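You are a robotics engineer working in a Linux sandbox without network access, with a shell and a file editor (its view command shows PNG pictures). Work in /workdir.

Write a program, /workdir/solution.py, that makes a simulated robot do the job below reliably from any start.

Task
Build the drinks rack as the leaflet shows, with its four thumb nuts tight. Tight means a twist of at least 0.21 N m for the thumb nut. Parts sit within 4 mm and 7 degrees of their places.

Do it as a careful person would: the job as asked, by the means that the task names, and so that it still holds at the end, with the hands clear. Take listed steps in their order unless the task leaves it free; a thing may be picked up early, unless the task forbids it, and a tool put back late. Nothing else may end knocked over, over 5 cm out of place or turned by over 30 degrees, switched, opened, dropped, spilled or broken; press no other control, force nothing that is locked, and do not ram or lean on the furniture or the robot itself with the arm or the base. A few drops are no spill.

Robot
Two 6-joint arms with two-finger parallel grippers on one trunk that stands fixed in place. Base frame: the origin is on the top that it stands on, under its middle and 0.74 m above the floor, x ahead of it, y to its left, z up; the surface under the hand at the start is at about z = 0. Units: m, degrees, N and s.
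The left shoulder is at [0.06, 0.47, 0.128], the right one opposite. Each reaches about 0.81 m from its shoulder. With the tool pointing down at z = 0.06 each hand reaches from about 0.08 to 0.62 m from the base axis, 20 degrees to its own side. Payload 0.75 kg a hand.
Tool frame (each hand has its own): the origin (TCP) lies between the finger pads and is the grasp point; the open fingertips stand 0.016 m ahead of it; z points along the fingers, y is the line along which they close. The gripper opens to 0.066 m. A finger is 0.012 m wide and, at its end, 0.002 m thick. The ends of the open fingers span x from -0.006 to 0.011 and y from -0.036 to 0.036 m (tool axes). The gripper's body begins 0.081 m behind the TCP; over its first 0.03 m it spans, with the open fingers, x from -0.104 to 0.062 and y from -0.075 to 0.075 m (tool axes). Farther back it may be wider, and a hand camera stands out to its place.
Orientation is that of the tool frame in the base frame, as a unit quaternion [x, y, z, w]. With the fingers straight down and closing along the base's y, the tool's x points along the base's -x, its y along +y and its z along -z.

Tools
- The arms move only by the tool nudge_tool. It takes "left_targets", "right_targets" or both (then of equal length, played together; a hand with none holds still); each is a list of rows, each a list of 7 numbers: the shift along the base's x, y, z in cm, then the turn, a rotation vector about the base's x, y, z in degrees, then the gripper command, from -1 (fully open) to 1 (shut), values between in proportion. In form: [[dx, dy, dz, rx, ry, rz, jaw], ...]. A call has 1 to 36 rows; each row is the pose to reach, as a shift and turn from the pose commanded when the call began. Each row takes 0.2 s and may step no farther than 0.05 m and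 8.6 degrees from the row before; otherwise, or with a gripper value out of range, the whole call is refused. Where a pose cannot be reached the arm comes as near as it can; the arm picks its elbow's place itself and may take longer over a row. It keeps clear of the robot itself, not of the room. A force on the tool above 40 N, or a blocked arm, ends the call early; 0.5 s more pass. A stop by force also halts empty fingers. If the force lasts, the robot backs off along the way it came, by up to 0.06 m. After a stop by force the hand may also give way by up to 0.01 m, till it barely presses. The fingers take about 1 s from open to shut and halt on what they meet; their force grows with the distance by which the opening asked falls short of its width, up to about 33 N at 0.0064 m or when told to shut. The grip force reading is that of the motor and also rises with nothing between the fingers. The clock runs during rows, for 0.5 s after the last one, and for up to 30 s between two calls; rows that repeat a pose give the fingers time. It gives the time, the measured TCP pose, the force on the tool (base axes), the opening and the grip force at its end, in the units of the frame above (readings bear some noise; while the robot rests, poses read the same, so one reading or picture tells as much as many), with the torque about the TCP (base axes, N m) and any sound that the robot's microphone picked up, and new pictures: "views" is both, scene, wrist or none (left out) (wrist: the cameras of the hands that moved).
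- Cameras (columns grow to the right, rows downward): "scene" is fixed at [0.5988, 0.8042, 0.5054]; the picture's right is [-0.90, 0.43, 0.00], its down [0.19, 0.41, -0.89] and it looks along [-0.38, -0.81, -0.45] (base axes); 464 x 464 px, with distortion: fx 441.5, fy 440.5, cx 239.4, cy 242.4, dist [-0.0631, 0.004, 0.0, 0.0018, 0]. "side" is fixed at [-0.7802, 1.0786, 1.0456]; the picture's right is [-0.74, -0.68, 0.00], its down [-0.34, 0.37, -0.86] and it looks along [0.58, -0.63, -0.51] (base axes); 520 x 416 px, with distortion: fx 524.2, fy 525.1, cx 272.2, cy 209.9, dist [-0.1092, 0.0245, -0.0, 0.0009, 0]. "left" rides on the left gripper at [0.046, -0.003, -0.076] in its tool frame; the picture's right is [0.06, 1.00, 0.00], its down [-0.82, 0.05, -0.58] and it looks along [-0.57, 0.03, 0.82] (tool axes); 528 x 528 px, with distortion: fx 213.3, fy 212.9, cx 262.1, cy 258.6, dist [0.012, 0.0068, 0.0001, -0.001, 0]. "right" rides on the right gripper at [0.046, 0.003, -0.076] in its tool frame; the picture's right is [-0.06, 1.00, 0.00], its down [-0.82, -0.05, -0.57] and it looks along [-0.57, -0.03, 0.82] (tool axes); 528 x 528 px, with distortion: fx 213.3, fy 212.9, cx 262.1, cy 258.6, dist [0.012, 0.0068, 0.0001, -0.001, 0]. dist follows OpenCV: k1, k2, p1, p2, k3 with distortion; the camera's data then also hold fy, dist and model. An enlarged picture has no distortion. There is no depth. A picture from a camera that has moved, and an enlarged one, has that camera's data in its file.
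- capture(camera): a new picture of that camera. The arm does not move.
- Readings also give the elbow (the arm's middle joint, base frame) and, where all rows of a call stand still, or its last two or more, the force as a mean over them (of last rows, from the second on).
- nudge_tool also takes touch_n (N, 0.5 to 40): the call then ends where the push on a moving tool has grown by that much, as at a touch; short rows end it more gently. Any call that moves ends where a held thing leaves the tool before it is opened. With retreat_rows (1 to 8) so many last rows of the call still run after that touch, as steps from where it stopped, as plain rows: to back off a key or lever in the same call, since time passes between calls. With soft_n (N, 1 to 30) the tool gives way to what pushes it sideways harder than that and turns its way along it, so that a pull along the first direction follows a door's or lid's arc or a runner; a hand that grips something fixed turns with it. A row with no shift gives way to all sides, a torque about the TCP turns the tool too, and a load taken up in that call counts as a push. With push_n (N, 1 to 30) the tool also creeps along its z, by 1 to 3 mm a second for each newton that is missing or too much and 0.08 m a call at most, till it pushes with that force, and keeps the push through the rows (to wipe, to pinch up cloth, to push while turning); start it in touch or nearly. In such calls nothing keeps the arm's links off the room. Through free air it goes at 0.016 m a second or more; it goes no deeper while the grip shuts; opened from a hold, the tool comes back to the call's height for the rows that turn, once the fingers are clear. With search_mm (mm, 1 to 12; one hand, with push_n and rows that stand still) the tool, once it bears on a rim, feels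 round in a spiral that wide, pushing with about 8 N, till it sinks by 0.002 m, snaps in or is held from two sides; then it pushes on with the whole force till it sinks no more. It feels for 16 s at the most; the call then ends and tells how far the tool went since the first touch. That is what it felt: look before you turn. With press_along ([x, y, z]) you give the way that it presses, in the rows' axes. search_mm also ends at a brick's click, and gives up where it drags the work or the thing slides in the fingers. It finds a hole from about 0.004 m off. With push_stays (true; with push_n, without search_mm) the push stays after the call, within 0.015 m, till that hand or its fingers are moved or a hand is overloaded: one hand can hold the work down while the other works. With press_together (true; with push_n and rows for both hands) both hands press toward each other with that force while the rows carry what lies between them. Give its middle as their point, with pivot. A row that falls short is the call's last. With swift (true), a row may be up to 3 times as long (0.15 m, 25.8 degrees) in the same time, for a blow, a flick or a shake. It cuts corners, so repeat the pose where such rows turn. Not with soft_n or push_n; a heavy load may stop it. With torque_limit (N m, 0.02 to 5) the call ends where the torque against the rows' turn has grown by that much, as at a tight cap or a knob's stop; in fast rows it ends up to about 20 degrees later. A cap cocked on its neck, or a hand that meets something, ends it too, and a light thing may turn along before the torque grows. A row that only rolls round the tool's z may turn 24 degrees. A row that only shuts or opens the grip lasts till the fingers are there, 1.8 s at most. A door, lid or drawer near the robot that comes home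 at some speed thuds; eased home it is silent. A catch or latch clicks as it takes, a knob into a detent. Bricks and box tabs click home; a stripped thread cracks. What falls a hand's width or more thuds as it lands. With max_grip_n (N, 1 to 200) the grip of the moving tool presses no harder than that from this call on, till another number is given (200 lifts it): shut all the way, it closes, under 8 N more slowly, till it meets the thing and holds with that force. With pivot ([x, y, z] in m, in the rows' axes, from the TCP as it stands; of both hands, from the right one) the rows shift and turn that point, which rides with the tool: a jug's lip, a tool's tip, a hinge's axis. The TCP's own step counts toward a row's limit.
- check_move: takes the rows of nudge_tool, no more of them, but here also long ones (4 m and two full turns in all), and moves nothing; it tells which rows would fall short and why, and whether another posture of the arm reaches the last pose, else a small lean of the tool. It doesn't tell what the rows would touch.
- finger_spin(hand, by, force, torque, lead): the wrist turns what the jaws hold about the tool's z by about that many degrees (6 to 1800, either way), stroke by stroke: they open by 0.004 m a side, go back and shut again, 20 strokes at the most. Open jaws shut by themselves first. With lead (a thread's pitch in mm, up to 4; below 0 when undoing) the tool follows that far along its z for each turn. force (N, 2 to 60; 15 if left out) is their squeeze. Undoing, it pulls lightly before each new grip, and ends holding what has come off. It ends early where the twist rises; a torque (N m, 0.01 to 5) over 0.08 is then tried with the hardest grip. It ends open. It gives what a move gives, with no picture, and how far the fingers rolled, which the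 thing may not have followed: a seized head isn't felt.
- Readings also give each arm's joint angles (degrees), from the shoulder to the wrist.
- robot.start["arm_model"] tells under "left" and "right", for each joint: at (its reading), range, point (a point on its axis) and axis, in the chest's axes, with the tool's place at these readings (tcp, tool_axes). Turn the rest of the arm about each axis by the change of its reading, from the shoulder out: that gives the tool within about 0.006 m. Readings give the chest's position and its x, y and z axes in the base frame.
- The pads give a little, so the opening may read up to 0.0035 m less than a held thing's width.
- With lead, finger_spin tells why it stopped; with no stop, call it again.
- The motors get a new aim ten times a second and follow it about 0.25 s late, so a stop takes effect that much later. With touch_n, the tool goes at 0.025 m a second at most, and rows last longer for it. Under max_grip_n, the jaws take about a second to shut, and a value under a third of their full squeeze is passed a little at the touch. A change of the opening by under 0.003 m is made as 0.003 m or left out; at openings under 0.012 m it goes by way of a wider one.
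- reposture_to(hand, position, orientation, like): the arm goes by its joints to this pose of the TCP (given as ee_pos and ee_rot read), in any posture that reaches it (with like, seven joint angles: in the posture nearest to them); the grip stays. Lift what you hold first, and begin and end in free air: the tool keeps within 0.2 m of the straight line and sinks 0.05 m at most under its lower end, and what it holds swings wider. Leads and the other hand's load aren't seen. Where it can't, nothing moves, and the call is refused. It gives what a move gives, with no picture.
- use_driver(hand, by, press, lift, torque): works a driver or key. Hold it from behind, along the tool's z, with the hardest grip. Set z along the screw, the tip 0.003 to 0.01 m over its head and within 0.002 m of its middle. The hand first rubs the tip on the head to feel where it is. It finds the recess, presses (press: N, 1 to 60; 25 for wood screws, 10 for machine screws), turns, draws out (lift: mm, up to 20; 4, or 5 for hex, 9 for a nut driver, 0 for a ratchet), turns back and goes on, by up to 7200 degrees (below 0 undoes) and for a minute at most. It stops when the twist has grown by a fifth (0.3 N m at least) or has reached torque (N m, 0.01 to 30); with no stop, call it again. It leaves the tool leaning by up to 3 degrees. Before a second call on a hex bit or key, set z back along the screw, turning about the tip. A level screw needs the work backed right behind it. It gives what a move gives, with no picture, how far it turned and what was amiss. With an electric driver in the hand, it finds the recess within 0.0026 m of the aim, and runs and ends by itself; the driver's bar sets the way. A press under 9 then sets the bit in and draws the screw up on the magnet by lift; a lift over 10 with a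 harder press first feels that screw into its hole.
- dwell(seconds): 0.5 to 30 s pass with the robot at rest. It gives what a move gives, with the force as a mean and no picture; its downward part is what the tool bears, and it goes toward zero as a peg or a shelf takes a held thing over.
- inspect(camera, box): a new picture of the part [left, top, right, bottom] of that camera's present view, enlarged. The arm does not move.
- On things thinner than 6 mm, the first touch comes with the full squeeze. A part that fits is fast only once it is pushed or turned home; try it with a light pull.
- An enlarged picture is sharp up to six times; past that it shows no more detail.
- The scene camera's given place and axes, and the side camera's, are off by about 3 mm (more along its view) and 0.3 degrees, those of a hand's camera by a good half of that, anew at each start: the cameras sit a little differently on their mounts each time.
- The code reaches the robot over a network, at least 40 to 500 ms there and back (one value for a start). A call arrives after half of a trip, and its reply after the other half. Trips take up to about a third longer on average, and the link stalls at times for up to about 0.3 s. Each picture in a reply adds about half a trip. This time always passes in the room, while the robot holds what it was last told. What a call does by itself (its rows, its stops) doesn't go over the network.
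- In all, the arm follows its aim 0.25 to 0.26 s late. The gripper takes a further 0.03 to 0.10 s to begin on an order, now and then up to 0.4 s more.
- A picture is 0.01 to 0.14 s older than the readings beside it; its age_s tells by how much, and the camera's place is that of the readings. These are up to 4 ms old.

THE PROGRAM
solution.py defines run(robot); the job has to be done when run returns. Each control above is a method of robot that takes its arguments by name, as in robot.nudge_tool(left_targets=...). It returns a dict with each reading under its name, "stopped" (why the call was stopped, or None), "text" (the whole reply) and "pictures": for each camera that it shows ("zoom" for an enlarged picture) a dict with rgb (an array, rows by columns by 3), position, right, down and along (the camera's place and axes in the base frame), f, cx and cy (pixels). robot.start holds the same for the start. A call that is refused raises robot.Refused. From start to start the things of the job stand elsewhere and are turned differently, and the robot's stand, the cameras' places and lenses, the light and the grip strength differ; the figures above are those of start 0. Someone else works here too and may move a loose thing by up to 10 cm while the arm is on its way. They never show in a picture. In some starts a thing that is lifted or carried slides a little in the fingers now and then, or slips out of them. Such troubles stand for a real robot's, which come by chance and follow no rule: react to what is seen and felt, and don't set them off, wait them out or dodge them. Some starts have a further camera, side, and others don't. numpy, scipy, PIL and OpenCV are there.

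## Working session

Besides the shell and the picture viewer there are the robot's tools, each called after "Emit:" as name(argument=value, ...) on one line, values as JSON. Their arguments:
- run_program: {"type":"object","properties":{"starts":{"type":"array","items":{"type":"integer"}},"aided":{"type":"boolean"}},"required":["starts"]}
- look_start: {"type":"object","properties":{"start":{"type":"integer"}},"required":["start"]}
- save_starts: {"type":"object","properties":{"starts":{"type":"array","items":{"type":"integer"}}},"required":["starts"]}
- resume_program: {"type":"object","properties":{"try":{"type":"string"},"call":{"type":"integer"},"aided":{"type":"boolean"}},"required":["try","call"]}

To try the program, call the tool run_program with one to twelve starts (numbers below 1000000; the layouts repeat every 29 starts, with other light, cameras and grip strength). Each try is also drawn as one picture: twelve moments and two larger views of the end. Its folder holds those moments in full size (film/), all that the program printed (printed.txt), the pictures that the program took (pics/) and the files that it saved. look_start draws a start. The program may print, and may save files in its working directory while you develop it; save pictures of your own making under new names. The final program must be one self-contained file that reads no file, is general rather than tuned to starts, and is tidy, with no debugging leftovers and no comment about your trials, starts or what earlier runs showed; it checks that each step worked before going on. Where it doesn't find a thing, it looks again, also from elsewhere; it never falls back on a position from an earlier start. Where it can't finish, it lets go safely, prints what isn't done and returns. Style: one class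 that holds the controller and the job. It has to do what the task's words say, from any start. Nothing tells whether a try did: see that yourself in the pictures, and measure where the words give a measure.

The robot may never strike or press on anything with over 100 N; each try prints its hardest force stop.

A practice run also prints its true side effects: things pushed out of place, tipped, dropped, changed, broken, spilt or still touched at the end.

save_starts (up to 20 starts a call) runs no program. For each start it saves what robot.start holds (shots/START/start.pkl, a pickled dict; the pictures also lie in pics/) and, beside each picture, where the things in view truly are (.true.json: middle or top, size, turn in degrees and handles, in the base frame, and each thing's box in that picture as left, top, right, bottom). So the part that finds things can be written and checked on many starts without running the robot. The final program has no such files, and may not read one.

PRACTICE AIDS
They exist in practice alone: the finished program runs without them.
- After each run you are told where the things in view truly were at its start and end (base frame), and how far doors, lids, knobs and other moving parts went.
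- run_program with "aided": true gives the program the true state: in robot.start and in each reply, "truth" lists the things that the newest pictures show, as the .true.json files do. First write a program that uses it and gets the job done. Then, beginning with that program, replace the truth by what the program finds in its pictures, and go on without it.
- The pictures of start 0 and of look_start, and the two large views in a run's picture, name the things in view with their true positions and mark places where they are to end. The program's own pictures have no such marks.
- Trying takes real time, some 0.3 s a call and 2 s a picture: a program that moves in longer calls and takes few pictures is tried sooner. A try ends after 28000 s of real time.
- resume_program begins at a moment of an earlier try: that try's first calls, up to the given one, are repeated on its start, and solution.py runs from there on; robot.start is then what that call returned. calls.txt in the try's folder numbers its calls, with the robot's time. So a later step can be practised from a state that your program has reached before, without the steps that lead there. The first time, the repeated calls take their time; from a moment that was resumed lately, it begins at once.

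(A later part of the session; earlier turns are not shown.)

```bash
cd /workdir; cat dev/sight.py dev/core.py
```

```text
from shapes import *

# ---------------------------------------------------------------- matching shapes to pictures
# A scene is a list of (shape, pose in the camera's frame).

CONTRAST = np.array([[1 / 3, 1 / 3, 1 / 3], [1.2, -1.2, 0], [.7, .7, -1.4]], np.float32).T


def project(view, points):
    return points[..., :2] / points[..., 2:] * view.f + view.centre


def rays(view, pixels):
    pixels = np.asarray(pixels, float)
    return np.concatenate([(pixels - view.centre) / view.f, np.ones(pixels.shape[:-1] + (1,))], -1)


def cast(scene, directions, up):
    """Depth, shaded colour and scene index of what each ray meets first."""
    count = len(directions)
    depth, colour, who = np.full(count, np.inf), np.full((count, 3), np.nan), np.full(count, -1)
    for k, (form, T) in enumerate(scene):
        eye, way = -T[:3, 3] @ T[:3, :3], directions @ T[:3, :3] + 1e-9
        a, b = (form.low - 1e-4 - eye) / way, (form.high + 1e-4 - eye) / way
        near, far = np.minimum(a, b).max(1), np.maximum(a, b).min(1)
        i = np.flatnonzero((near < far) & (far > 0) & (near < depth))
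        if not len(i):
            continue
        slope = (way[i] @ form.planes[:, :3].T).astype(np.float32)
        slope[slope == 0] = 1e-12
        reach = (form.planes[:, 3] - form.planes[:, :3] @ eye).astype(np.float32) / slope
        entry = np.where(slope < 0, reach, -np.inf)
        near = np.maximum.reduceat(entry, form.first, 1)
        far = np.minimum.reduceat(np.where(slope < 0, np.inf, reach), form.first, 1)
        near[(near > far) | (near <= 0)] = np.inf
        hit = near.min(1) < depth[i]
        face = np.where(form.owner == near[hit].argmin(1)[:, None], entry[hit], -np.inf).argmax(1)
        light = .6 + .4 * np.clip(form.planes[face, :3] @ (up @ T[:3, :3]), 0, 1)
        depth[i[hit]], colour[i[hit]], who[i[hit]] = near[hit].min(1), form.colours[face] * light[:, None], k
    return depth, colour, who


def outline(view, scene, which, most=1600):
    """Points on the edges of the shapes `which` that should show, with the contrast expected across each."""
    found = []
    for k in which:
        form, T = scene[k]
        front = (form.planes[:, :3] @ (-T[:3, 3] @ T[:3, :3]) > form.planes[:, 3])[form.faces]
        normals = form.planes[form.faces, :3] @ T[:3, :3].T
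        bend = (normals[:, 0] * normals[:, 1]).sum(1)
        shown = front.any(1) & (~front.all(1) | (bend < .85))
        ends, crease, corner = apply(T, form.edges[shown]), front.all(1)[shown], normals[shown].sum(1)
        run = ends[:, 1] - ends[:, 0]
        outward = unit(np.where(crease[:, None], corner, np.cross(ends[:, 0], run)))
        outward *= np.sign((outward * corner).sum(1))[:, None]
        inset = form.rounding * (outward - corner / (1 + bend[shown, None]))
        count = np.linalg.norm(run, axis=1) * view.f / np.maximum(ends[:, :, 2].mean(1), .05) / view.gap
        count = np.clip(count, 1, 150).astype(int)
        j = np.repeat(np.arange(len(ends)), count)
        share = (np.arange(count.sum()) - np.repeat(np.cumsum(count) - count, count) + .5) / count[j]
        found.append(np.c_[ends[j, 0] + share[:, None] * run[j], run[j], inset[j], crease[j], np.full(len(j), k)])
    found = np.concatenate(found)
    found = found[found[:, 2] > .02]
    pixels = project(view, found[:, :3])
    inside = np.flatnonzero(((pixels > 3) & (pixels < view.size - 4)).all(1))
    inside = inside[np.linspace(0, len(inside) - 1, min(len(inside), most)).astype(int)]
    points, run, inset, crease, owner = np.split(found[inside], [3, 6, 9, 10], 1)
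    pixels = pixels[inside]
    across = unit((project(view, points + 1e-3 * run) - pixels)[:, ::-1] * [-1, 1])
    depth, colour, who = cast(scene, rays(view, np.r_[pixels - 1.5 * across, pixels + 1.5 * across, pixels]), view.up)
    before, after, _ = np.log(colour.reshape(3, -1, 3) + 8)
    change = (after - before) @ CONTRAST
    strength = np.linalg.norm(change, axis=1)
    keep = ((depth.reshape(3, -1)[2] > points[:, 2] - 5e-4) & (strength > .15)
            & (who.reshape(3, -1)[:2] == owner[:, 0]).any(0))
    points = (points + inset)[keep]
    return Record(points=points, pixels=project(view, points), across=across[keep], change=unit(change[keep]),
                  strength=np.maximum(strength[keep], .25), crease=crease[keep, 0] > 0)


def edge_peaks(view, edge, reach):
    """Offsets and weights of the matching colour steps across each outline point."""
    steps = np.arange(-reach - 3, reach + 4)
    along, profile = edge.across[:, ::-1] * [1, -1], 0
    for k in range(-2, 3):
        at = ((edge.pixels + k * along)[:, None] + steps[:, None] * edge.across[:, None]).astype(np.float32)
        profile = profile + cv2.remap(view.image, at[..., 0], at[..., 1], cv2.INTER_LINEAR,
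                                      borderMode=cv2.BORDER_REPLICATE)
    rise = 2 * (profile[:, 3:-1] - profile[:, 1:-3]) / (profile[:, 4:] + profile[:, :-4])
    rise = np.einsum('psc,pc->ps', rise, edge.change @ CONTRAST.T)
    rise = np.maximum(rise, -rise * np.where(edge.crease, .7, .25)[:, None])
    a, b, c = rise[:, :-2], rise[:, 1:-1], rise[:, 2:]
    offset = steps[3:-3] + np.clip(.5 * (a - c) / np.minimum(a - 2 * b + c, -1e-6), -.5, .5)
    return offset, np.where((b >= a) & (b > c) & (b > .05), np.minimum(b / (.4 * edge.strength[:, None]), 1), 0)


def slide(view, edge, centre, doubt):
    """The likeliest pixels of the outline: each of a few bendings that doubt allows is slid over the picture."""
    root = np.linalg.cholesky(doubt)
    motion = image_motion(view, edge.points, centre) @ root
    shift = motion.mean(0)
    reach = float(np.clip(3 * np.linalg.norm(shift, axis=1).max(), 6, 110))
    stride = max(1, round(reach / 18))
    _, sizes, modes = np.linalg.svd((motion - shift).reshape(-1, 6) / np.sqrt(len(motion)), full_matrices=False)
    counts = np.minimum((sizes[:2] / max(stride, 1.5)).astype(int), (3, 2))
    image = np.log(cv2.GaussianBlur(view.image, (0, 0), .7 * stride + .3)[::stride, ::stride]) @ CONTRAST
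    reach = int(reach / stride)
    pad = reach + 40
    slopes = np.pad(np.dstack([cv2.Sobel(image, -1, 1, 0, scale=.25), cv2.Sobel(image, -1, 0, 1, scale=.25)]),
                    ((pad, pad), (pad, pad), (0, 0)))
    some = np.linspace(0, len(edge.pixels) - 1, min(len(edge.pixels), 150)).astype(int)
    weights = (np.c_[edge.change * edge.across[:, :1], edge.change * edge.across[:, 1:]]
               / (.25 * edge.strength[:, None]))[some].astype(np.float32)
    against = np.where(edge.crease[some], .6, -.3).astype(np.float32)
    moves = stride * np.dstack(np.meshgrid(*[np.arange(-reach, reach + 1)] * 2))
    spread = np.linalg.inv(shift @ shift.T + 9 * np.eye(2))
    places = []
    for amounts in product(*[np.arange(-n, n + 1) * 2.6 / (n + .5) for n in counts]):
        pixels = project(view, apply(twist(root @ (amounts @ modes[:2]), centre), edge.points))
        cells = np.clip(np.round(pixels[some] / stride).astype(int) + pad, reach, len(slopes) - reach - 1)
        score = np.array([slopes[y - reach:y + reach + 1, x - reach:x + reach + 1] @ w
                          for (x, y), w in zip(cells, weights)]).clip(-1, 1)
        score = np.where(score > 0, score, -score * against[:, None, None]).mean(0)
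        score -= .012 * (((moves @ spread) * moves).sum(2) + np.dot(amounts, amounts))
        best = np.unravel_index(score.argmax(), score.shape)
        places.append((score[best], pixels + moves[best]))
    return [pixels for _, pixels in sorted(places, key=lambda place: -place[0])[:4]]


def image_motion(view, points, centre):
    """How the pixels of points change with a twist about centre."""
    J = np.zeros((len(points), 2, 3))
    J[:, 0, 0] = J[:, 1, 1] = 1
    J[:, :, 2] = -points[:, :2] / points[:, 2:]
    J *= view.f / points[:, 2, None, None]
    return np.concatenate([J, np.cross((points - centre)[:, None], J)], 2)


def match(view, scene, which, centre, doubt):
    """The twist about centre, of covariance doubt, that lays the shapes `which` on the picture.

    Also gives the information that the picture holds on it, and the share of the outline that was found."""
    prior, first = np.linalg.inv(doubt), outline(view, scene, which)
    best = Record(step=np.zeros(6), information=0 * prior, score=0., count=len(first.points), edge=first)
    if best.count < 12:
        return best
    J = image_motion(view, first.points, centre)
    reach = 3 * np.sqrt(np.einsum('pia,ab,pib->pi', J, doubt, J).mean(0).max())
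    for goal in slide(view, first, centre, doubt) + [None] if reach > 8 else [None]:
        M, edge = np.eye(4), first
        for _ in range(3 * (goal is not None)):
            points = apply(M, first.points)
            J = image_motion(view, points, centre).reshape(-1, 6)
            pull = J.T @ (goal - project(view, points)).ravel() / len(points) - prior @ untwist(M, centre)
            M = twist(np.linalg.solve(J.T @ J / len(points) + prior, pull), centre) @ M
        for stage, widths in enumerate(((6, 4, 2.5) if reach > 8 else (4, 2.5), (2, 1.3, .8))):
            if stage or goal is not None:
                edge = outline(view, [(form, M @ T if k in which else T) for k, (form, T) in enumerate(scene)], which)
            if len(edge.points) < 12:
                break
            rest, each = apply(inverse(M), edge.points), np.arange(len(edge.points))
            offset, quality = edge_peaks(view, edge, int(3 * widths[0]) + 1)
            for width in np.repeat(widths, 3):
                points = apply(M, rest)
                miss = offset - ((project(view, points) - edge.pixels) * edge.across).sum(1)[:, None]
                weight = quality / (1 + (miss / width) ** 2 / 2) ** 2
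                miss, weight = miss[each, weight.argmax(1)], weight.max(1)
                J = (image_motion(view, points, centre) * edge.across[:, :, None]).sum(1)
                scaled = weight / (max(width, 1) ** 2 * max(1, len(weight) / 100))
                information = J.T @ (scaled[:, None] * J)
                pull = J.T @ (scaled * miss) - prior @ untwist(M, centre)
                M = twist(np.linalg.solve(information + prior, pull), centre) @ M
        else:
            edge.found = (np.abs(miss) < max(1.2, .35 * MM * view.f / points[:, 2].mean())) & (weight > .1)
            edge.at = project(view, apply(M, rest))
            if edge.found.mean() > best.score:
                best = Record(step=untwist(M, centre), information=information, score=edge.found.mean(),
                              count=len(miss), edge=edge)
            if best.score > .8:
                break
    return best
from sight import *

# ---------------------------------------------------------------- the arms' figures

JOINT_LOW = np.array([-150, -60, -62, -140, 14, -168]) * DEG
JOINT_HIGH = np.array([150, 66, 80, 140, 122, 168]) * DEG
STIFFNESS = np.array([43, 265, 227, 10.4, 37, 10.4])
FULL_OPEN = .066
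# What is estimated for each arm: joint offsets, the stand's place, the camera's mount, and
# joint offsets that hold only near the present posture.
OFFSET, STAND, MOUNT, LOCAL = slice(0, 6), slice(6, 12), slice(12, 18), slice(18, 24)
ARM_DOUBT = np.r_[np.array([1, 1, 1, 2.5, 2.5, 2.5]) * DEG, [5 * MM, 4 * MM, 2 * MM], [.35 * DEG] * 3,
                  [2 * MM] * 3, [.2 * DEG] * 3, np.array([.04, .04, .05, .12, .12, .12]) * DEG]
# A joint trails its command by: bias + direction * (friction + rubbing * |torque|) + give * torque.
TRAIL = np.array([[0, .26, 0, 0], [0, .15, .08, 0], [0, .35, 0, 0], [0, .13, 0, 0], [0, .1, 0, 0], [0, .28, 0, 0]]) * DEG
TRAIL_DOUBT = np.array([[.1, .1, 0, 0], [.6, .12, .03, .15], [.5, .1, 0, .1], [.3, .06, 0, 1], [.3, .06, 0, .6],
                        [.1, .1, 0, 0]]) * DEG


def doubts(across, height, tilt, yaw):
    """Standard deviations of a pose, given in mm and degrees."""
    return np.array([across * MM, across * MM, height * MM, tilt * DEG, tilt * DEG, yaw * DEG])


def carry_over(T, centre):
    """Turns a small twist in the frame T into a twist about centre in the outer frame."""
    R, A = T[:3, :3], np.zeros((6, 6))
    A[:3, :3] = A[3:, 3:] = R
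    A[:3, 3:] = np.cross(R.T, centre - T[:3, 3]).T
    return A


class Core:
    def __init__(self, robot):
        self.robot = robot
        self.things = []
        self.doubt = np.zeros((0, 0))
        self.left, self.right = self.arms = [self.new_arm(name) for name in ('left', 'right')]
        self.take_readings(robot.start)
        for arm in self.arms:
            picture = robot.start['pictures'][arm.name]
            arm.mount = inverse(pose(arm.shoulder) @ links(arm.q)[6]) @ self.camera_pose(picture)
            arm.lens = Record(f=picture['f'], centre=np.array([picture['cx'], picture['cy']]),
                              size=len(picture['rgb']))
            arm.seen_at = arm.q

    def log(self, *a):
        pass

    # ------------------------------------------------------------ what is believed

    def new_states(self, deviations):
        start = len(self.doubt)
        self.doubt = np.pad(self.doubt, (0, len(deviations)))
        self.doubt[start:, start:] = np.diag(deviations ** 2)
        return np.arange(start, len(self.doubt))

    def new_arm(self, name):
        start = self.robot.start
        shoulder = np.add(start['chest position'], start['arm_model'][name]['point'][1])
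        return Record(name=name, kind='arm', shoulder=shoulder, errors=np.zeros(len(ARM_DOUBT)), aim=None,
                      states=self.new_states(ARM_DOUBT), opening=FULL_OPEN, trail=TRAIL.copy(),
                      trail_doubt=np.array([np.diag(row ** 2) for row in TRAIL_DOUBT]))

    def new_thing(self, kind, T, deviations, parent=None):
        thing = Record(kind=kind, shape=SHAPES[kind], states=self.new_states(np.zeros(6)), parent=None, T=T)
        self.things.append(thing)
        self.believe(thing, T, deviations, parent)
        return thing

    def believe(self, thing, T, deviations, parent=None, frame=None):
        """Sets a thing at T in its parent; the deviations hold in frame (the parent's axes at the thing)."""
        thing.T, thing.parent = T, parent
        A = carry_over(inverse(T) @ (pose(T[:3, 3]) if frame is None else frame), np.zeros(3))
        self.doubt[thing.states] = self.doubt[:, thing.states] = 0
        self.doubt[np.ix_(thing.states, thing.states)] = A * deviations ** 2 @ A.T

    def where(self, thing):
        if thing is None:
            return np.eye(4)
        return self.frames(thing, thing.q)[6] if thing.kind == 'arm' else self.where(thing.parent) @ thing.T

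    def family(self, thing):
        """The thing with all that stands on it, or an arm with what it holds."""
        return [thing] + [t for child in self.things if child.parent is thing for t in self.family(child)]

    def stand(self, arm):
        return pose(arm.shoulder) @ twist(arm.errors[STAND])

    def frames(self, arm, q):
        """Where the links and the tool truly are when the joints read q."""
        return self.stand(arm) @ np.array(links(q + arm.errors[OFFSET] + arm.errors[LOCAL]))

    def posture(self, arm, T, margin=0.):
        """The joint readings that truly bring the tool to T, or None if it is out of reach."""
        q = joints_for(inverse(self.stand(arm)) @ T)
        if q is not None:
            q = q - arm.errors[OFFSET] - arm.errors[LOCAL]
            if (q > JOINT_LOW + margin).all() and (q < JOINT_HIGH - margin).all():
                return q
        return None

    def sensitivity(self, thing, centre):
        """How a thing or a tool moves (a twist about centre) with each of the estimated figures."""
        J = np.zeros((6, len(self.doubt)))
        while thing is not None and thing.kind != 'arm':
            J[:, thing.states] = carry_over(self.where(thing), centre)
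            thing = thing.parent
        if thing is not None:
            joints = np.array([carry_over(T, centre)[:, 3 + axis]
                               for T, axis in zip(self.frames(thing, thing.q), JOINT_AXES)]).T
            J[:, thing.states[OFFSET]] = J[:, thing.states[LOCAL]] = joints
            J[:, thing.states[STAND]] = carry_over(self.stand(thing), centre)
        return J

    # ------------------------------------------------------------ seeing

    @staticmethod
    def camera_pose(picture):
        U, _, V = np.linalg.svd(np.c_[picture['right'], picture['down'], picture['along']])
        return pose(picture['position'], U @ V)

    def camera(self, arm, tool=None):
        return (self.where(arm) if tool is None else tool) @ arm.mount @ twist(arm.errors[MOUNT])

    def photograph(self, arm, points=None, border=.012):
        """A picture of the hand's camera, enlarged to show the given points."""
        size = arm.lens.size
        box = [0, 0, size, size]
        if points is not None:
            points = apply(inverse(self.camera(arm)), points)
            points[:, 2] = np.maximum(points[:, 2], .02)
            pixels, extra = project(arm.lens, points), arm.lens.f * border / points[:, 2:]
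            low, high = np.clip((pixels - extra).min(0), 0, size), np.clip((pixels + extra).max(0), 0, size)
            side = int(np.clip((high - low).max(), size / 4, size))
            corner = np.clip((low + high - side) / 2, 0, size - side).astype(int)
            box = [*corner.tolist(), *(corner + side).tolist()]
        picture = self.robot.inspect(camera=arm.name, box=box)['pictures']['zoom']
        q = joints_for(pose(-arm.shoulder) @ self.camera_pose(picture) @ inverse(arm.mount))
        arm.q = arm.q if q is None else q
        keep, local = np.exp(-np.abs(arm.q - arm.seen_at).sum() / .5), arm.states[LOCAL]
        arm.seen_at = arm.q
        arm.errors[LOCAL] *= keep
        self.doubt[local] *= keep
        self.doubt[:, local] *= keep
        self.doubt[local, local] += (1 - keep ** 2) * ARM_DOUBT[LOCAL] ** 2
        return Record(arm=arm, rgb=picture['rgb'], f=picture['f'], centre=np.array([picture['cx'], picture['cy']]),
                      size=np.array(picture['rgb'].shape[1::-1]), gap=6., up=self.camera(arm)[2, :3],
                      image=cv2.GaussianBlur(picture['rgb'].astype(np.float32), (0, 0), .6) + 8)

    def scene(self, arm):
        """All known shapes in the frame of this hand's camera, the things first."""
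        shapes = [(thing.shape, self.where(thing)) for thing in self.things] + [(SHAPES['table'], np.eye(4))]
        for hand in self.arms:
            tool = self.where(hand)
            shapes += [(FINGERS[side], tool @ pose((0, side * hand.width / 2, 0))) for side in (-1, 1)]
        to_camera = inverse(self.camera(arm))
        return [(form, to_camera @ T) for form, T in shapes]

    def measure(self, view, thing, least=.6, count=12, alone=False):
        """Matches a thing to the picture and, if it is there, corrects all beliefs by it."""
        arm, camera = view.arm, self.camera(view.arm)
        centre = apply(self.where(thing), (thing.shape.low + thing.shape.high) / 2)
        J = self.sensitivity(thing, centre) - self.sensitivity(arm, centre)
        J[:, arm.states[MOUNT]] -= carry_over(camera, centre)
        J = carry_over(pose(axes=camera[:3, :3].T), np.zeros(3)) @ J
        doubt = J @ self.doubt @ J.T + np.diag(doubts(.15, .25, .08, .08) ** 2)
        group = [thing] if alone else self.family(thing)
        which = [k for k, t in enumerate(self.things) if any(t is member for member in group)]
        args = (view, self.scene(arm), which, apply(inverse(camera), centre), doubt)
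        fit = match(*args)
        fit.args = (Record(**{k: v for k, v in vars(view).items() if k not in ('arm', 'image', 'edges')}), *args[1:])
        prior = np.linalg.inv(doubt)
        fit.surprise = np.sqrt(fit.step @ prior @ fit.step)
        fit.good = fit.score > least and fit.count >= count and fit.surprise < 6
        self.log('measure', view, thing, fit)
        if fit.good:
            gain = self.doubt @ J.T @ prior
            self.doubt -= gain @ (doubt - np.linalg.inv(fit.information + prior)) @ gain.T
            self.doubt = (self.doubt + self.doubt.T) / 2
            change = gain @ fit.step
            for hand in self.arms:
                hand.errors += change[hand.states]
            for other in self.things:
                other.T = other.T @ twist(change[other.states])
        return fit

    # ------------------------------------------------------------ moving

    def take_readings(self, reply):
        for arm in self.arms:
            axes = Rotation.from_quat(reply[arm.name + '_ee_rot']).as_matrix()
            q = joints_for(pose(np.array(reply[arm.name + '_ee_pos']) - arm.shoulder, axes))
            arm.q = arm.q if q is None else q
            arm.width = reply[arm.name + '_gripper_width']
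            arm.squeeze = reply[arm.name + '_finger_force']
        self.reply = reply

    def reposture(self, arm, q):
        """Goes to q by an absolute command, after which the commanded pose is known again."""
        T = pose(arm.shoulder) @ links(q)[6]
        mirror = -1 if arm is self.left else 1
        like = np.array([mirror * q[0], q[1], 0, q[2] + np.pi / 2, mirror * q[3], q[4], mirror * q[5]]) / DEG
        self.take_readings(self.robot.reposture_to(
            hand=arm.name, position=T[:3, 3].tolist(), orientation=Rotation.from_matrix(T[:3, :3]).as_quat().tolist(),
            like=like.tolist()))
        arm.aim = q

    @staticmethod
    def trail_terms(q, direction):
        torque = gravity(q)
        return np.c_[np.ones(6), direction, direction * np.abs(torque), torque - [0, 3, 3.8, 0, 0, 0]]

    def play(self, arm, aims, **options):
        """Sends the commanded postures as rows. False if the arm was stopped on its way."""
        rows, last = [], arm.aim
        for aim in aims:
            count = 1
            while True:
                poses = [links(last + (aim - last) * k / count)[6] for k in range(count + 1)]
                steps = np.array([np.r_[(b - a)[:3, 3], turn_of(b @ inverse(a))] for a, b in zip(poses, poses[1:])])
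                size = max(np.linalg.norm(steps[:, :3], axis=1).max() / .045,
                           np.linalg.norm(steps[:, 3:], axis=1).max() / (8 * DEG))
                if size < 1:
                    break
                count = int(count * size) + 1
            rows += [last + (aim - last) * (k + 1) / count for k in range(count)]
            last = aim
        while rows:
            origin, targets = links(arm.aim)[6], []
            for q in rows[:36]:
                T = links(q)[6]
                rotation = turn_of(T @ inverse(origin)) / DEG
                if np.linalg.norm(rotation) > 160:
                    break
                targets.append([*(100 * (T - origin)[:3, 3]).tolist(), *rotation.tolist(),
                                1 - 2 * arm.opening / FULL_OPEN])
            reply = self.robot.nudge_tool(**{arm.name + '_targets': targets}, views='none', **options)
            self.take_readings(reply)
            arm.aim, rows = rows[len(targets) - 1], rows[len(targets):]
            self.log('reply', arm, reply)
            if reply['stopped'] or 'out of reach' in reply['text']:
                arm.aim = None
                return False
        return True

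    def follow(self, arm, path, push=None, free=True):
        """Moves through the postures of path, leading each joint by what it is expected to trail.

        With push, the tool presses with that force at the end."""
        if arm.aim is None:
            arm.aim = arm.q + (arm.trail * self.trail_terms(arm.q, np.zeros(6))).sum(1)
            arm.lost = True
        start, last, aims, direction = arm.q, arm.q, [], np.zeros(6)
        for q in path:
            direction = np.clip(direction + (q - last) / (.04 * DEG), -1, 1)
            terms, last = self.trail_terms(q, direction), q
            aims.append(q + (arm.trail * terms).sum(1))
        if push is not None:
            lead = jacobian(last)[:3].T @ push / STIFFNESS
            aims += [aims[-1] + lead * share for share in (.5, 1, 1)]
        if not self.play(arm, aims):
            return False
        if free and push is None:
            self.log('trail', arm, last, direction)
            for j in np.flatnonzero(np.abs(direction) == 1):
                doubt = arm.trail_doubt[j]
                doubt[0, 0] += (.04 * DEG) ** 2 + (.25 * DEG) ** 2 * min(np.abs(last - start).sum(), 1)
                gain = doubt @ terms[j] / (terms[j] @ doubt @ terms[j] + (.1 * DEG) ** 2)
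                arm.trail[j] += gain * np.clip(last[j] - arm.q[j], -3 * DEG, 3 * DEG)
                doubt -= np.outer(gain, terms[j] @ doubt)
        return True
```

```bash
cd /workdir; cat dev/plan.py dev/skills.py
```

```text
from core import *

# ---------------------------------------------------------------- room taken up by an arm

def finger_points():
    """Points on one shut finger (on the side of +y), in the tool's frame."""
    points = []
    for z in np.linspace(16, -80, 13):
        low, high, inner, outer = (np.interp(-z, (-16, 40, 61, 82), row) for row in
                                   ((-2, -16, -21, -22), (10, 21, 28, 22), (0, 5, 5, 5), (2.5, 24, 28, 29)))
        points += [(x, y, z) for x in np.linspace(low, high, 2 if z > -8 else 4) for y in (inner, outer)]
    return np.array(points) * MM


FINGER_POINTS = finger_points()
# Balls (x, y, z, radius) round the gripper's body, in the tool's frame, and round the arm's links.
BODY_BALLS = np.array([(x, y, -95, 18) for x in (-12, 12) for y in range(-63, 64, 18)]
                      + [(x, y, z, 21) for x, z in ((-96, -110), (-74, -118), (-50, -122)) for y in (-10, 10)]
                      + [(48, 0, -85, 17), (32, 0, -92, 15), (0, 0, -130, 38), (0, 0, -160, 42), (0, 0, -195, 52)]) * MM
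FOREARM_BALLS = np.array([(x, 0, 0, 48 if x > 170 or x < 40 else 32) for x in range(0, 300, 35)]) * MM
UPPER_BALLS = np.array([(0, 0, z, 42) for z in range(60, 301, 40)]) * MM

TAG_COLOURS = ('green', 'blue', 'purple', 'red', 'orange', 'yellow')
PAD = np.array([4, 0, 8]) * MM
# Ways to grip: the part's axis along which the fingers close, its width there, the point that
# goes between the pads (mm), and how much less the grip is liked.
GRIPS = dict(
    divider=[(1, 5, (0, 0, 38), 0), (1, 5, (22, 0, 38), .5), (1, 5, (-22, 0, 38), .5)],
    post=[(axis, 20, (0, 0, z), cost) for axis in (0, 1) for z, cost in ((135, .2), (110, 0), (85, .2))],
    sign=[(0, 5, (0, 0, 47), 0)],
    deck=[(1, 12, (2, y, FLOOR + 9), 0) for y in (43, -43)],
    **{colour: [(0, 12, (0, 0, 21), 0), (1, 36, (0, 0, 21), 1.)] for colour in TAG_COLOURS})
TURNS = dict(post=4, sign=1, deck=1, nut=1)


def grips_for(kind):
    """Tool poses in the part's frame."""
    if kind == 'nut':
        return [Record(T=pose((0, 0, 19 * MM), pointing(yaw * DEG, 0)), width=29 * MM, cost=0.)
                for yaw in range(0, 360, 20)]
    grips = []
    for axis, width, point, cost in GRIPS[kind]:
        for yaw in (0, 180):
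            for tilt in range(-80, 81, 10):
                axes = pointing((yaw + 90 * (1 - axis)) * DEG, tilt * DEG)
                grips.append(Record(T=pose(np.array(point) * MM - axes @ PAD, axes), width=width * MM,
                                    cost=cost + (tilt / 40) ** 2 * (1 if tilt > 0 else 1.5)))
    return grips


def hull_points(form):
    """Points along the edges of a shape's boxes."""
    points = []
    for low, high in form.boxes:
        ticks = [np.linspace(a, b, int((b - a) / .02) + 2) for a, b in zip(low, high)]
        grid = np.stack(np.meshgrid(*ticks), -1).reshape(-1, 3)
        points.append(grid[((grid == low) | (grid == high)).sum(1) >= 2])
    return np.concatenate(points)


class Failed(Exception):
    pass


class Planner(Core):
    def furnish(self):
        for arm in self.arms:
            self.new_thing('pedestal', pose(arm.shoulder * [1, 1, 0]), np.zeros(6))
        self.new_thing('mast', pose(axes=spin(1, -15.5 * DEG)), np.zeros(6))
        self.random = np.random.default_rng(0)

    def other(self, arm):
        return self.right if arm is self.left else self.left

    def held(self, arm):
        return next((thing for thing in self.things if thing.parent is arm), None)

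    def balls(self, arm, q, opening, load=None):
        """Balls round the hand with its load, the forearm and the upper arm."""
        frames = self.frames(arm, q)
        finger = FINGER_POINTS + (0, opening / 2, 0)
        points = np.r_[finger, finger * [1, -1, 1], np.zeros((0, 3)) if load is None else load]
        hand = np.r_[np.c_[points, np.full(len(points), MM)], BODY_BALLS]
        return [np.c_[apply(frames[link], balls[:, :3]), balls[:, 3]]
                for link, balls in ((6, hand), (2, FOREARM_BALLS), (1, UPPER_BALLS))]

    def load(self, arm):
        thing = self.held(arm)
        return None if thing is None else apply(thing.T, hull_points(thing.shape))

    def obstacles(self, arm, ignore=(), both=True):
        """What this arm has to keep clear of: the boxes of all things and, with both, the other arm."""
        skipped = list(ignore) + self.family(arm) + ([] if both else self.family(self.other(arm)))
        shapes = [(SHAPES['table'], np.eye(4))] + [(thing.shape, self.where(thing)) for thing in self.things
                                                   if not any(thing is t for t in skipped)]
        other = self.other(arm)
        return Record(centres=np.concatenate([apply(T, form.boxes.mean(1)) for form, T in shapes]),
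                      axes=np.concatenate([np.tile(T[:3, :3], (len(form.boxes), 1, 1)) for form, T in shapes]),
                      halves=np.concatenate([(form.boxes[:, 1] - form.boxes[:, 0]) / 2 for form, _ in shapes]),
                      balls=np.concatenate(self.balls(other, other.q, other.width))[::1] if both else None)

    @staticmethod
    def gap(balls, room):
        """The least distance from the balls to the boxes, if it is under 5 cm."""
        middle = (balls[:, :3].min(0) + balls[:, :3].max(0)) / 2
        radius = (np.linalg.norm(balls[:, :3] - middle, axis=1) + balls[:, 3]).max()
        outside = np.abs(np.einsum('bi,bij->bj', middle - room.centres, room.axes)) - room.halves
        near = np.linalg.norm(np.maximum(outside, 0), axis=1) < radius + .05
        if not near.any():
            return .05
        outside = np.abs((balls[:, :3] - room.centres[near, None]) @ room.axes[near]) - room.halves[near, None]
        return min(.05, (np.sqrt((np.maximum(outside, 0) ** 2).sum(2).min(0)) - balls[:, 3]).min())

    def clearance(self, arm, q, room, opening, load=None):
        hand, forearm, upper = self.balls(arm, q, opening, load)
        gap = min(self.gap(hand, room), self.gap(forearm, room))
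        pairs = [(hand, upper)]
        if room.balls is not None:
            pairs.append((np.r_[hand[::3], hand[-len(BODY_BALLS):], forearm, upper], room.balls[::2]))
        for a, b in pairs:
            gap = min(gap, (cdist(a[:, :3], b[:, :3]) - a[:, 3:] - b[:, 3]).min() - .02)
        return gap

    # ------------------------------------------------------------ paths

    def line(self, arm, start, end, step=.01, margin=0.):
        """Postures that take the tool straight from start to end, or None."""
        motion = untwist(end @ inverse(start), start[:3, 3])
        count = int(max(np.linalg.norm(motion[:3]) / step, np.linalg.norm(motion[3:]) / (6 * DEG))) + 1
        path = [self.posture(arm, twist(motion * (k + 1) / count, start[:3, 3]) @ start, margin) for k in range(count)]
        if any(q is None for q in path) or np.abs(np.diff(path, axis=0)).max(initial=0) > 1:
            return None
        return path

    @staticmethod
    def between(a, b, step):
        """Postures on the straight way in joint space, about step metres apart."""
        count = int(np.linalg.norm((b - a) * [.5, .5, .45, .25, .25, .18]) / step) + 1
        return [a + (b - a) * (k + 1) / count for k in range(count)]

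    def route(self, arm, goal):
        """Corners of a clear way through joint space to the posture goal, or None."""
        room, load, opening = self.obstacles(arm), self.load(arm), max(arm.opening, arm.width)
        ends = [(q, self.clearance(arm, q, room, opening, load)) for q in (arm.q, goal)]

        def free(q):
            wanted = min([.022] + [gap - MM + .02 * np.abs(q - end).max() for end, gap in ends])
            return self.clearance(arm, q, room, opening, load) > wanted

        def joined(a, b):
            way = self.between(a, b, .015)
            return all(free(way[k]) for k in np.argsort([-(k & -k) for k in range(1, len(way) + 1)]))

        if joined(arm.q, goal):
            return [goal]
        trees = [[[arm.q]], [[goal]]]
        lifted = [self.posture(arm, raised(self.frames(arm, q)[6], height))
                  for height in (.05, .11, .18) for q in (arm.q, goal)]
        for k in range(250):
            side = k % 2
            if k < len(lifted):
                q = lifted[k]
            else:
                q = arm.q + (goal - arm.q) * self.random.uniform(-.1, 1.1, 6)
                q += (self.random.normal(size=6) * [.15, .2, .2, .15, .15, .15] - [0, .2, .1, 0, 0, 0]) * (1 + k / 100)
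                q = np.clip(q, JOINT_LOW, JOINT_HIGH)
            if q is None or not free(q):
                continue
            ways = [next((way for way in sorted(tree, key=lambda way: np.abs(way[-1] - q).sum())[:3]
                          if joined(way[-1], q)), None) for tree in trees]
            if ways[0] is not None and ways[1] is not None:
                return ways[0][1:] + [q] + ways[1][::-1]
            for tree, way in zip(trees, ways):
                if way is not None:
                    tree.append(way + [q])
        return None

    # ------------------------------------------------------------ choosing grips

    def strain(self, arm, T):
        """How awkward it is to work with the tool at T; infinite if the arm can't."""
        postures = [self.posture(arm, pose, 3 * DEG) for pose in (T, raised(T, .045))]
        if any(q is None for q in postures) or np.abs(postures[0] - postures[1]).max() > 1:
            return np.inf
        q = postures[0] / DEG
        return ((q[3] / 70) ** 2 + (q[5] / 200) ** 2 + (max(0, 40 - q[4]) / 20) ** 2 + (max(0, -35 - q[2]) / 20) ** 2
                + (max(0, q[2] - 60) / 20) ** 2)

    def fits(self, arm, T, grip, room):
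        """The widest of the usual openings with which the hand is clear at T and on its way out, or None."""
        postures = [self.posture(arm, P) for P in (T, raised(T, .04), T @ pose((0, 0, -.03)))]
        if all(q is not None for q in postures):
            for spare in (.018, .010):
                opening = min(grip.width + spare, FULL_OPEN)
                if all(self.clearance(arm, q, room, opening) > 0 for q in postures):
                    return opening
        return None

    def options(self, thing, places):
        """The arms and grips that reach a thing at any of the places, the easiest first."""
        found = [Record(arm=arm, grip=grip, place=T, cost=grip.cost + self.strain(arm, T @ grip.T))
                 for arm in self.arms for grip in self.grips[thing.kind] for T in places]
        return sorted((option for option in found if np.isfinite(option.cost)), key=lambda option: option.cost)

    def plan(self, thing, goals):
        """An arm, a grip and the pose to take the thing to: one of the goals, or else a halt on the way."""
        rooms = {arm.name: self.obstacles(arm, [thing], both=False) for arm in self.arms}

        def clear(option, place):
            return self.fits(option.arm, place @ option.grip.T, option.grip, rooms[option.arm.name]) is not None

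        here = self.where(thing)
        takes, puts = self.options(thing, [here]), self.options(thing, goals)
        pairs = sorted(((take, put) for take in takes for put in puts if take.arm is put.arm and take.grip is put.grip),
                       key=lambda pair: pair[0].cost + pair[1].cost)
        direct = next((Record(arm=put.arm, grip=put.grip, place=put.place, cost=take.cost + put.cost, halt=False)
                       for take, put in pairs if clear(take, here) and clear(put, put.place)), None)
        if direct is not None and direct.cost < 7:
            return direct
        takes = list(islice((take for take in takes if clear(take, here)), 12))
        puts = list(islice((put for put in puts if clear(put, put.place)), 12))
        best = direct
        for halt in islice(self.halts(thing), 150):
            legs = []
            for choices in (takes, puts):
                ranked = sorted(((option.cost + self.strain(option.arm, halt @ option.grip.T), option)
                                 for option in choices), key=lambda entry: entry[0])
                legs.append([entry for entry in ranked if np.isfinite(entry[0])])
            if all(legs) and (best is None or 4 + legs[0][0][0] + legs[1][0][0] < best.cost - .2):
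                legs = [next((entry for entry in leg if clear(entry[1], halt)), None) for leg in legs]
                if all(legs) and (best is None or 4 + legs[0][0] + legs[1][0] < best.cost):
                    take = legs[0][1]
                    best = Record(arm=take.arm, grip=take.grip, place=halt, cost=4 + legs[0][0] + legs[1][0], halt=True)
        return best

    def halts(self, thing):
        """Free poses on the table where a thing can be stood up, those between the arms first."""
        if thing.kind in ('divider', 'sign'):
            return
        room, points = self.obstacles(self.left, [thing], both=False), hull_points(thing.shape)
        for field in ('centres', 'axes', 'halves'):
            setattr(room, field, getattr(room, field)[1:])
        spots = [(x, y, 0) for x in np.arange(.08, .5, .03) for y in np.arange(-.42, .43, .03)]
        for spot in sorted(spots, key=lambda spot: np.hypot(spot[0] - .17, 2 * spot[1])):
            for yaw in range(0, 360, 360 if thing.kind == 'nut' else 30):
                T = pose(spot, spin(2, yaw * DEG))
                if self.gap(np.c_[apply(T, points), np.zeros(len(points))], room) > .022:
                    yield T
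from plan import *
U = np.array([1000] * 3 + [1 / DEG] * 3)

DEPTH = dict(divider=.012, sign=.012, post=.028, deck=.016, nut=.013, **{colour: .008 for colour in TAG_COLOURS})
IN_HAND = np.array([3 * MM, .5 * MM, 6 * MM, 1 * DEG, 5 * DEG, 1.5 * DEG])


class Skills(Planner):
    def corners(self, thing):
        return apply(self.where(thing), thing.shape.corners)

    def travel(self, arm, q):
        """Takes the arm to the posture q through free air."""
        if getattr(arm, 'lost', False):
            self.reposture(arm, arm.q)
            arm.lost = False
        corners = self.route(arm, q)
        if corners is None:
            raise Failed('no clear way')
        path, step = [arm.q], .04 if self.held(arm) is None else .028
        for corner in corners:
            path += self.between(path[-1], corner, step)
        if not self.follow(arm, path[1:-1] + [q + share * (path[-2] - q) for share in (.4, .12, 0)]):
            raise Failed('the arm was stopped')

    def park(self, arm):
        side = np.sign(arm.shoulder[1])
        q = self.posture(arm, pose(arm.shoulder + (.24, -side * .03, .19), pointing(0, 0)))
        if np.abs(q - arm.q).max() > .1:
            self.travel(arm, q)

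    def glide(self, arm, T, step=.008, **options):
        """Takes the tool straight to T."""
        path = self.line(arm, self.where(arm), T, step)
        if path is None:
            raise Failed('out of reach')
        return self.follow(arm, path, **options)

    def miss(self, arm, T, point):
        """How far a point (in the tool's frame) and the tool's axes are from where they are with the tool at T."""
        now = self.where(arm)
        return np.r_[apply(now, point) - apply(T, point), turn_of(now @ inverse(T))]

    def settle(self, arm, T, point=np.zeros(3), within=.7 * MM, turned=.8 * DEG, tries=4):
        for _ in range(tries):
            self.glide(arm, T)
            miss = self.miss(arm, T, point)
            self.log('  settle', miss * U)
            if np.linalg.norm(miss[:3] * [1, 1, .5]) < within and np.linalg.norm(miss[3:]) < turned:
                break

    def set_fingers(self, arm, opening):
        arm.opening = float(np.clip(opening, 0, FULL_OPEN))
        if arm.aim is None:
            arm.aim, arm.lost = arm.q, True
        self.play(arm, [arm.aim] * 2)

    def holds(self, arm, grip):
        return -4 * MM < arm.width - grip.width < 2.5 * MM

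    def pick(self, arm, thing, grip):
        T = self.where(thing) @ grip.T
        room = self.obstacles(arm, both=False)
        arm.opening = FULL_OPEN
        for back in ((-15, 0, -70), (0, 0, -70), (15, 0, -60), (0, 0, -45), (0, 0, -30)):
            q = self.posture(arm, T @ pose(np.array(back) * MM))
            if q is not None and self.clearance(arm, q, room, FULL_OPEN) > 4 * MM:
                break
        self.travel(arm, q)
        self.believe(thing, thing.T, doubts(2.5, .2, .3, 4) if thing.parent is None else doubts(.6, .2, .5, .5), thing.parent)
        view = self.photograph(arm, self.corners(thing), .03)
        if thing.parent is not None:
            self.measure(view, thing.parent, count=40)
        if not self.measure(view, thing).good:
            raise Failed('not there')
        self.log('check', thing)
        T = self.where(thing) @ grip.T
        arm.opening = self.fits(arm, T, grip, self.obstacles(arm, [thing], both=False)) or grip.width + .01
        self.settle(arm, T @ pose((0, 0, -.025)), within=2 * MM, turned=2 * DEG, tries=2)
        self.settle(arm, T, PAD, within=1 * MM, tries=3)
        self.set_fingers(arm, 0)
        self.log('  gripped', arm.width, arm.squeeze, self.miss(arm, T, PAD) * U)
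        if not self.holds(arm, grip):
            raise Failed('missed')
        tool = self.where(arm)
        off = untwist(inverse(tool) @ self.where(thing) @ grip.T, PAD) * [1, 0, 1, 0, 1, 0]
        self.believe(thing, twist(off, PAD) @ inverse(grip.T), IN_HAND / 3, arm, pose(PAD))
        self.glide(arm, raised(T, DEPTH[thing.kind]), .006, free=False)
        self.glide(arm, raised(T, DEPTH[thing.kind] + .02), .012)
        self.log('  lifted', arm.width, arm.squeeze)

    def put(self, arm, thing, grip, parent, slot):
        depth = DEPTH[thing.kind]

        def tool(height):
            return raised(self.where(parent) @ slot, height) @ inverse(thing.T)

        self.travel(arm, self.posture(arm, tool(depth + .018)))
        for attempt in range(3):
            self.believe(thing, thing.T, IN_HAND, arm, pose(PAD))
            if parent is not None:
                self.measure(self.photograph(arm, self.corners(parent)), parent, count=40)
            self.measure(self.photograph(arm, self.corners(thing)), thing)
            self.log('check', thing)
            self.log('  in hand', untwist(thing.T @ grip.T, PAD) * U, np.sqrt(np.diag(self.doubt))[thing.states] * U)
            foot = thing.T[:3, 3]
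            self.settle(arm, tool(depth + .004), foot, turned=(.3 if thing.kind == 'deck' else 1) * DEG)
            self.glide(arm, tool(max(depth - .007, 0)), .004, free=False)
            miss = self.miss(arm, tool(0), foot)
            self.log('  entered', miss * U, self.reply[arm.name + '_ft_force'])
            if miss[2] < depth - .003:
                self.glide(arm, tool(0), .005, push=-4 * UP)
                miss = self.miss(arm, tool(0), foot)
                self.log('  seated', miss * U, self.reply[arm.name + '_ft_force'])
                if miss[2] < .002:
                    break
            self.believe(thing, thing.T, IN_HAND, arm, pose(PAD))
            self.measure(self.photograph(arm, self.corners(thing)), thing)
            self.log('check', thing)
            if self.miss(arm, tool(0), thing.T[:3, 3])[2] < .003:
                break
            self.glide(arm, tool(depth + .018), free=False)
        else:
            raise Failed('does not go in')
        if thing.kind == 'nut':
            return
        self.glide(arm, self.where(arm), free=False)
        self.set_fingers(arm, grip.width + .012)
        self.believe(thing, slot, doubts(1, 1, 1.5, 1.5), parent)
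        T = self.where(arm)
        self.glide(arm, T @ pose((0, 0, -.03)), free=False)
        arm.opening = FULL_OPEN
        self.glide(arm, T @ pose((0, 0, -.06)), .015)
        fit = self.measure(self.photograph(arm, self.corners(thing), .02), thing)
        self.log('check', thing)
        self.log('  placed', fit.good, untwist(inverse(slot) @ thing.T) * U)

    def install(self, thing, parent, slot):
        turns = TURNS.get(thing.kind, 2)
        for _ in range(3):
            slots = [slot @ pose(axes=spin(2, 2 * np.pi * k / turns)) for k in range(turns)]
            plan = self.plan(thing, [self.where(parent) @ T for T in slots])
            if plan is None:
                raise Failed('no grip')
            self.log('PLAN', thing.kind, plan.arm.name, 'tilt', np.degrees(np.arcsin(-plan.grip.T[2, 0])).round(), plan.grip.width, round(plan.cost, 1), plan.halt)
            self.park(self.other(plan.arm))
            self.pick(plan.arm, thing, plan.grip)
            if plan.halt:
                self.put(plan.arm, thing, plan.grip, None, plan.place)
            else:
                return self.put(plan.arm, thing, plan.grip, parent, inverse(self.where(parent)) @ plan.place)
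```

```bash
cd /workdir; cat dev/devlog.py dev/fake.py dev/tp.py dev/tile.py; ls runs/015_start0 | head -80
```

```text
"""Development logging mix-in."""
from core import *
import pickle,time,os
from PIL import Image
np.set_printoptions(precision=2,suppress=True,linewidth=200)
U=np.array([1000]*3+[1/DEG]*3)
def draw(view,*edges):
    im=(255*(view.rgb/255.)**.7).astype(np.uint8).copy()
    for e in edges:
        for k,u in enumerate(getattr(e,'at',e.pixels)):
            ok=hasattr(e,'found') and e.found[k]
            cv2.circle(im,tuple(np.round(u*16).astype(int).tolist()),14,(0,255,0) if ok else (255,0,0),-1,cv2.LINE_AA,4)
    return im
class Log:
    out=None; npic=0; save_fits=True
    def say(s,*a):
        if s.out is None: s.out=open('out.txt','w',buffering=1)
        print(f"{s.reply['time_s']:6.1f} #{getattr(s.robot,'calls',0)}",*a,file=s.out)
    def log(s,what,*a):
        if what=='measure':
            view,thing,fit=a
            if not hasattr(view,'n'): s.npic+=1; view.n=s.npic; view.edges=[]
            view.edges.append(fit.edge)
            if fit.count>=12:
                s.say(f'  pic{view.n}',view.arm.name,thing.kind,f'score {fit.score:.2f} n {fit.count} surprise {fit.surprise:.1f}',fit.step*U,'' if fit.good else 'REJECT')
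            if getattr(s,'keep_fits',0): pickle.dump(fit.args,open(f'fit{view.n:03d}_{thing.kind}.pkl','wb'))
            if s.save_fits: Image.fromarray(draw(view,*view.edges)).save(f'fit{view.n:03d}.jpg',quality=88)
        elif what=='reply':
            arm,r=a
            extra=[l for l in r['text'].split('\n') if not l.startswith(('time_s','left_','right_','chest','left joints','right joints'))]
            if r['stopped'] or extra: s.say('  REPLY',arm.name,r['stopped'],extra)
            th=s.held(arm) if hasattr(s,'held') else None
            if th is not None and getattr(s,'watch',0):
                tr=[t for t in s.robot.r.inspect(camera=arm.name,box=[100,20,428,348]).get('truth',[]) if th.kind in t['name']]; s.robot.calls+=1
                T=s.where(arm); c=apply(s.where(th),(th.shape.low+th.shape.high)/2)
                if tr:
                    t=min(tr,key=lambda t:np.linalg.norm(np.array(t['centre'])-c)); s.say('     true in hand',apply(inverse(T),t['centre'])*1000,'tilt',t['tilt'],'w',arm.width,'z',round(t['centre'][2]*1000))
        elif what=='check':
            th=a[0]; T=s.where(th); c=apply(T,(th.shape.low+th.shape.high)/2)
            tr=[t for t in getattr(s.robot,'truth',[]) if th.kind in t['name']]
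            if tr:
                t=min(tr,key=lambda t:np.linalg.norm(np.array(t['centre'])-c))
                s.say('  TRUTH',th.kind,'est-true',(c-t['centre'])*1000,'yaw',round((np.degrees(np.arctan2(T[1,0],T[0,0]))-t['yaw']+45)%90-45,1),'tilt',round(np.degrees(np.arccos(min(1,T[2,2]))),1),t.get('tilt'))
        elif what=='trail':
            arm,q,d=a
            if getattr(s,'verbose',0): s.say('  trail',arm.name,untwist(links(arm.q)[6]@inverse(links(q)[6]),links(q)[6][:3,3])*U,d,arm.trail[:,1]/DEG)
        else: s.say(what,*a)

class Spy:
    """Passes calls on to the robot and keeps the newest truth."""
    def __init__(s,robot): s.r=robot; s.start=robot.start; s.Refused=robot.Refused; s.truth=robot.start.get('truth',[]); s.calls=0
    def __getattr__(s,name):
        f=getattr(s.r,name)
        def call(**k):
            r=f(**k); s.calls+=1
            if name=='inspect' and 'truth' in r: s.truth=r['truth']
            return r
        return call
"""Offline stand-in: a layout from the saved truth, with an ideal robot."""
import pickle,json,glob
from plan import *
class R: pass
def truth(start):
    T={}
    for f in glob.glob(f'/workdir/shots/{start}/pics/*.true.json'):
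        d=json.load(open(f)); d=d if isinstance(d,list) else d.get('things',d.get('truth'))
        for t in d: T[(t['name'],tuple(np.round(t['centre'],2)))]=t
    return list(T.values())
def populate(s,tr,sd=4):
    sg=[t for t in tr if 'sign' in t['name']][0]['centre']
    s.base=s.new_thing('base',pose([sg[0]-.045,sg[1]+.325,0]),doubts(sd,.1,.03,1))
    s.tray=s.new_thing('tray',pose([sg[0],sg[1],0]),doubts(sd,.1,.03,1))
    s.leaflet=s.new_thing('leaflet',s.base.T@pose((.185,0,0),spin(1,30*DEG)),doubts(5,.5,.5,1))
    for k,P in(('divider',TRAY_DIVIDERS),('post',TRAY_POSTS),('sign',[(0,0)])):
        for p in P: s.new_thing(k,pose(np.r_[p,8]*MM),doubts(.5,.1,.3,.5),s.tray)
    for t in tr:
        c=np.array(t['centre'])*[1,1,0]
        if 'tag' in t['name']: s.new_thing(t['name'].split()[0],pose(c,spin(2,(t['yaw']+90)*DEG)),doubts(sd,.1,.1,3))
        if 'deck' in t['name']: s.deck=s.new_thing('deck',pose(c,spin(2,(t['yaw']+90)*DEG)),doubts(sd,.1,.1,2))
        if 'nut' in t['name']: s.new_thing('nut',pose(c),doubts(sd,.1,.1,1))
from fake import *
import time,sys
def desc(p,s,th):
    if p is None: return 'NONE'
    T=p.grip.T; return f"{th.kind[:4]}:{p.arm.name[0]}{np.degrees(np.arcsin(-T[2,0])):.0f}w{p.grip.width*1000:.0f}c{p.cost:.1f}"+('H' if p.halt else '')
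for st in map(int,sys.argv[1:]):
    r=R(); r.start=pickle.load(open(f'/workdir/shots/{st}/start.pkl','rb')); s=Planner(r); s.furnish(); s.grips={k:grips_for(k) for k in list(GRIPS)+['nut']}
    populate(s,truth(st)); out=[]; t0=time.time()
    def do(kind,parent,at,z=FLOOR):
        th=next((t for t in s.things if t.kind==kind and not getattr(t,'done',0)),None)
        if th is None: out.append(kind+'?'); return
        n=TURNS.get(kind,2); goals=[s.where(parent)@pose(np.r_[at,z]*MM,spin(2,2*np.pi*k/n)) for k in range(n)]
        for _ in range(3):
            p=s.plan(th,goals); out.append(desc(p,s,th))
            if p is None or not p.halt: break
            th.parent=None; th.T=p.place
        th.parent=parent; th.T=pose(np.r_[at,z]*MM); th.done=1
    for c,at in zip(TAG_COLOURS[:3],TAG_SLOTS): do(c,s.base,at)
    for at in DIVIDER_SLOTS: do('divider',s.base,at)
    for at in CORNERS: do('post',s.base,at)
    do('deck',s.base,(0,0),153)
    if hasattr(s,'deck'):
        do('sign',s.deck,SIGN_SLOT)
        for at in DIVIDER_SLOTS: do('divider',s.deck,at)
        for c,at in zip(TAG_COLOURS[3:],TAG_SLOTS): do(c,s.deck,at)
    print(st,round(time.time()-t0,1),' '.join(out))
import sys,numpy as np,cv2
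from PIL import Image
def tile(files,out,cols=3,size=None):
    ims=[]
    for f in files:
        im=np.array(Image.open(f).convert('RGB')) if isinstance(f,str) else np.ascontiguousarray(f)
        if size: im=cv2.resize(im,(size,size*im.shape[0]//im.shape[1]),interpolation=cv2.INTER_AREA)
        if isinstance(f,str): cv2.putText(im,f.split('/')[-1][:-4],(4,im.shape[0]-8),0,0.5,(255,255,0),1)
        ims.append(im)
    H=max(i.shape[0] for i in ims);W=max(i.shape[1] for i in ims)
    rows=-(-len(ims)//cols); o=np.zeros((rows*H,cols*W,3),np.uint8)
    for k,i in enumerate(ims): o[k//cols*H:k//cols*H+i.shape[0],k%cols*W:k%cols*W+i.shape[1]]=i
    Image.fromarray(o).save(out)
if __name__=='__main__':
    tile(sys.argv[3:],'/workdir/tmp/t.png',int(sys.argv[1]),int(sys.argv[2]) or None)
calls.txt
film
film.png
fit001.jpg
fit001_base.pkl
fit001_deck.pkl
fit001_tray.pkl
fit002.jpg
fit002_base.pkl
fit002_deck.pkl
fit002_tray.pkl
fit003.jpg
fit003_base.pkl
fit003_deck.pkl
fit003_tray.pkl
fit004.jpg
fit004_base.pkl
fit004_deck.pkl
fit004_tray.pkl
fit005.jpg
fit005_base.pkl
fit005_deck.pkl
fit005_tray.pkl
fit006.jpg
fit006_base.pkl
fit006_deck.pkl
fit006_tray.pkl
fit007.jpg
fit007_base.pkl
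fit007_deck.pkl
fit007_tray.pkl
fit008.jpg
fit008_base.pkl
fit008_deck.pkl
fit008_tray.pkl
fit009.jpg
fit009_base.pkl
fit009_deck.pkl
fit009_tray.pkl
fit010.jpg
fit010_base.pkl
fit010_deck.pkl
fit010_tray.pkl
fit011.jpg
fit011_green.pkl
fit012.jpg
fit012_base.pkl
fit013.jpg
fit013_green.pkl
fit014.jpg
fit014_green.pkl
fit015.jpg
fit015_blue.pkl
fit016.jpg
fit016_base.pkl
fit017.jpg
fit017_blue.pkl
fit018.jpg
fit018_blue.pkl
fit019.jpg
fit019_purple.pkl
fit020.jpg
fit020_base.pkl
fit021.jpg
fit021_purple.pkl
fit022.jpg
fit022_purple.pkl
fit023.jpg
fit023_divider.pkl
fit023_tray.pkl
fit024.jpg
fit024_base.pkl
fit025.jpg
fit025_divider.pkl
fit026.jpg
fit026_divider.pkl
fit027.jpg
fit027_divider.pkl
fit027_tray.pkl
fit028.jpg
```

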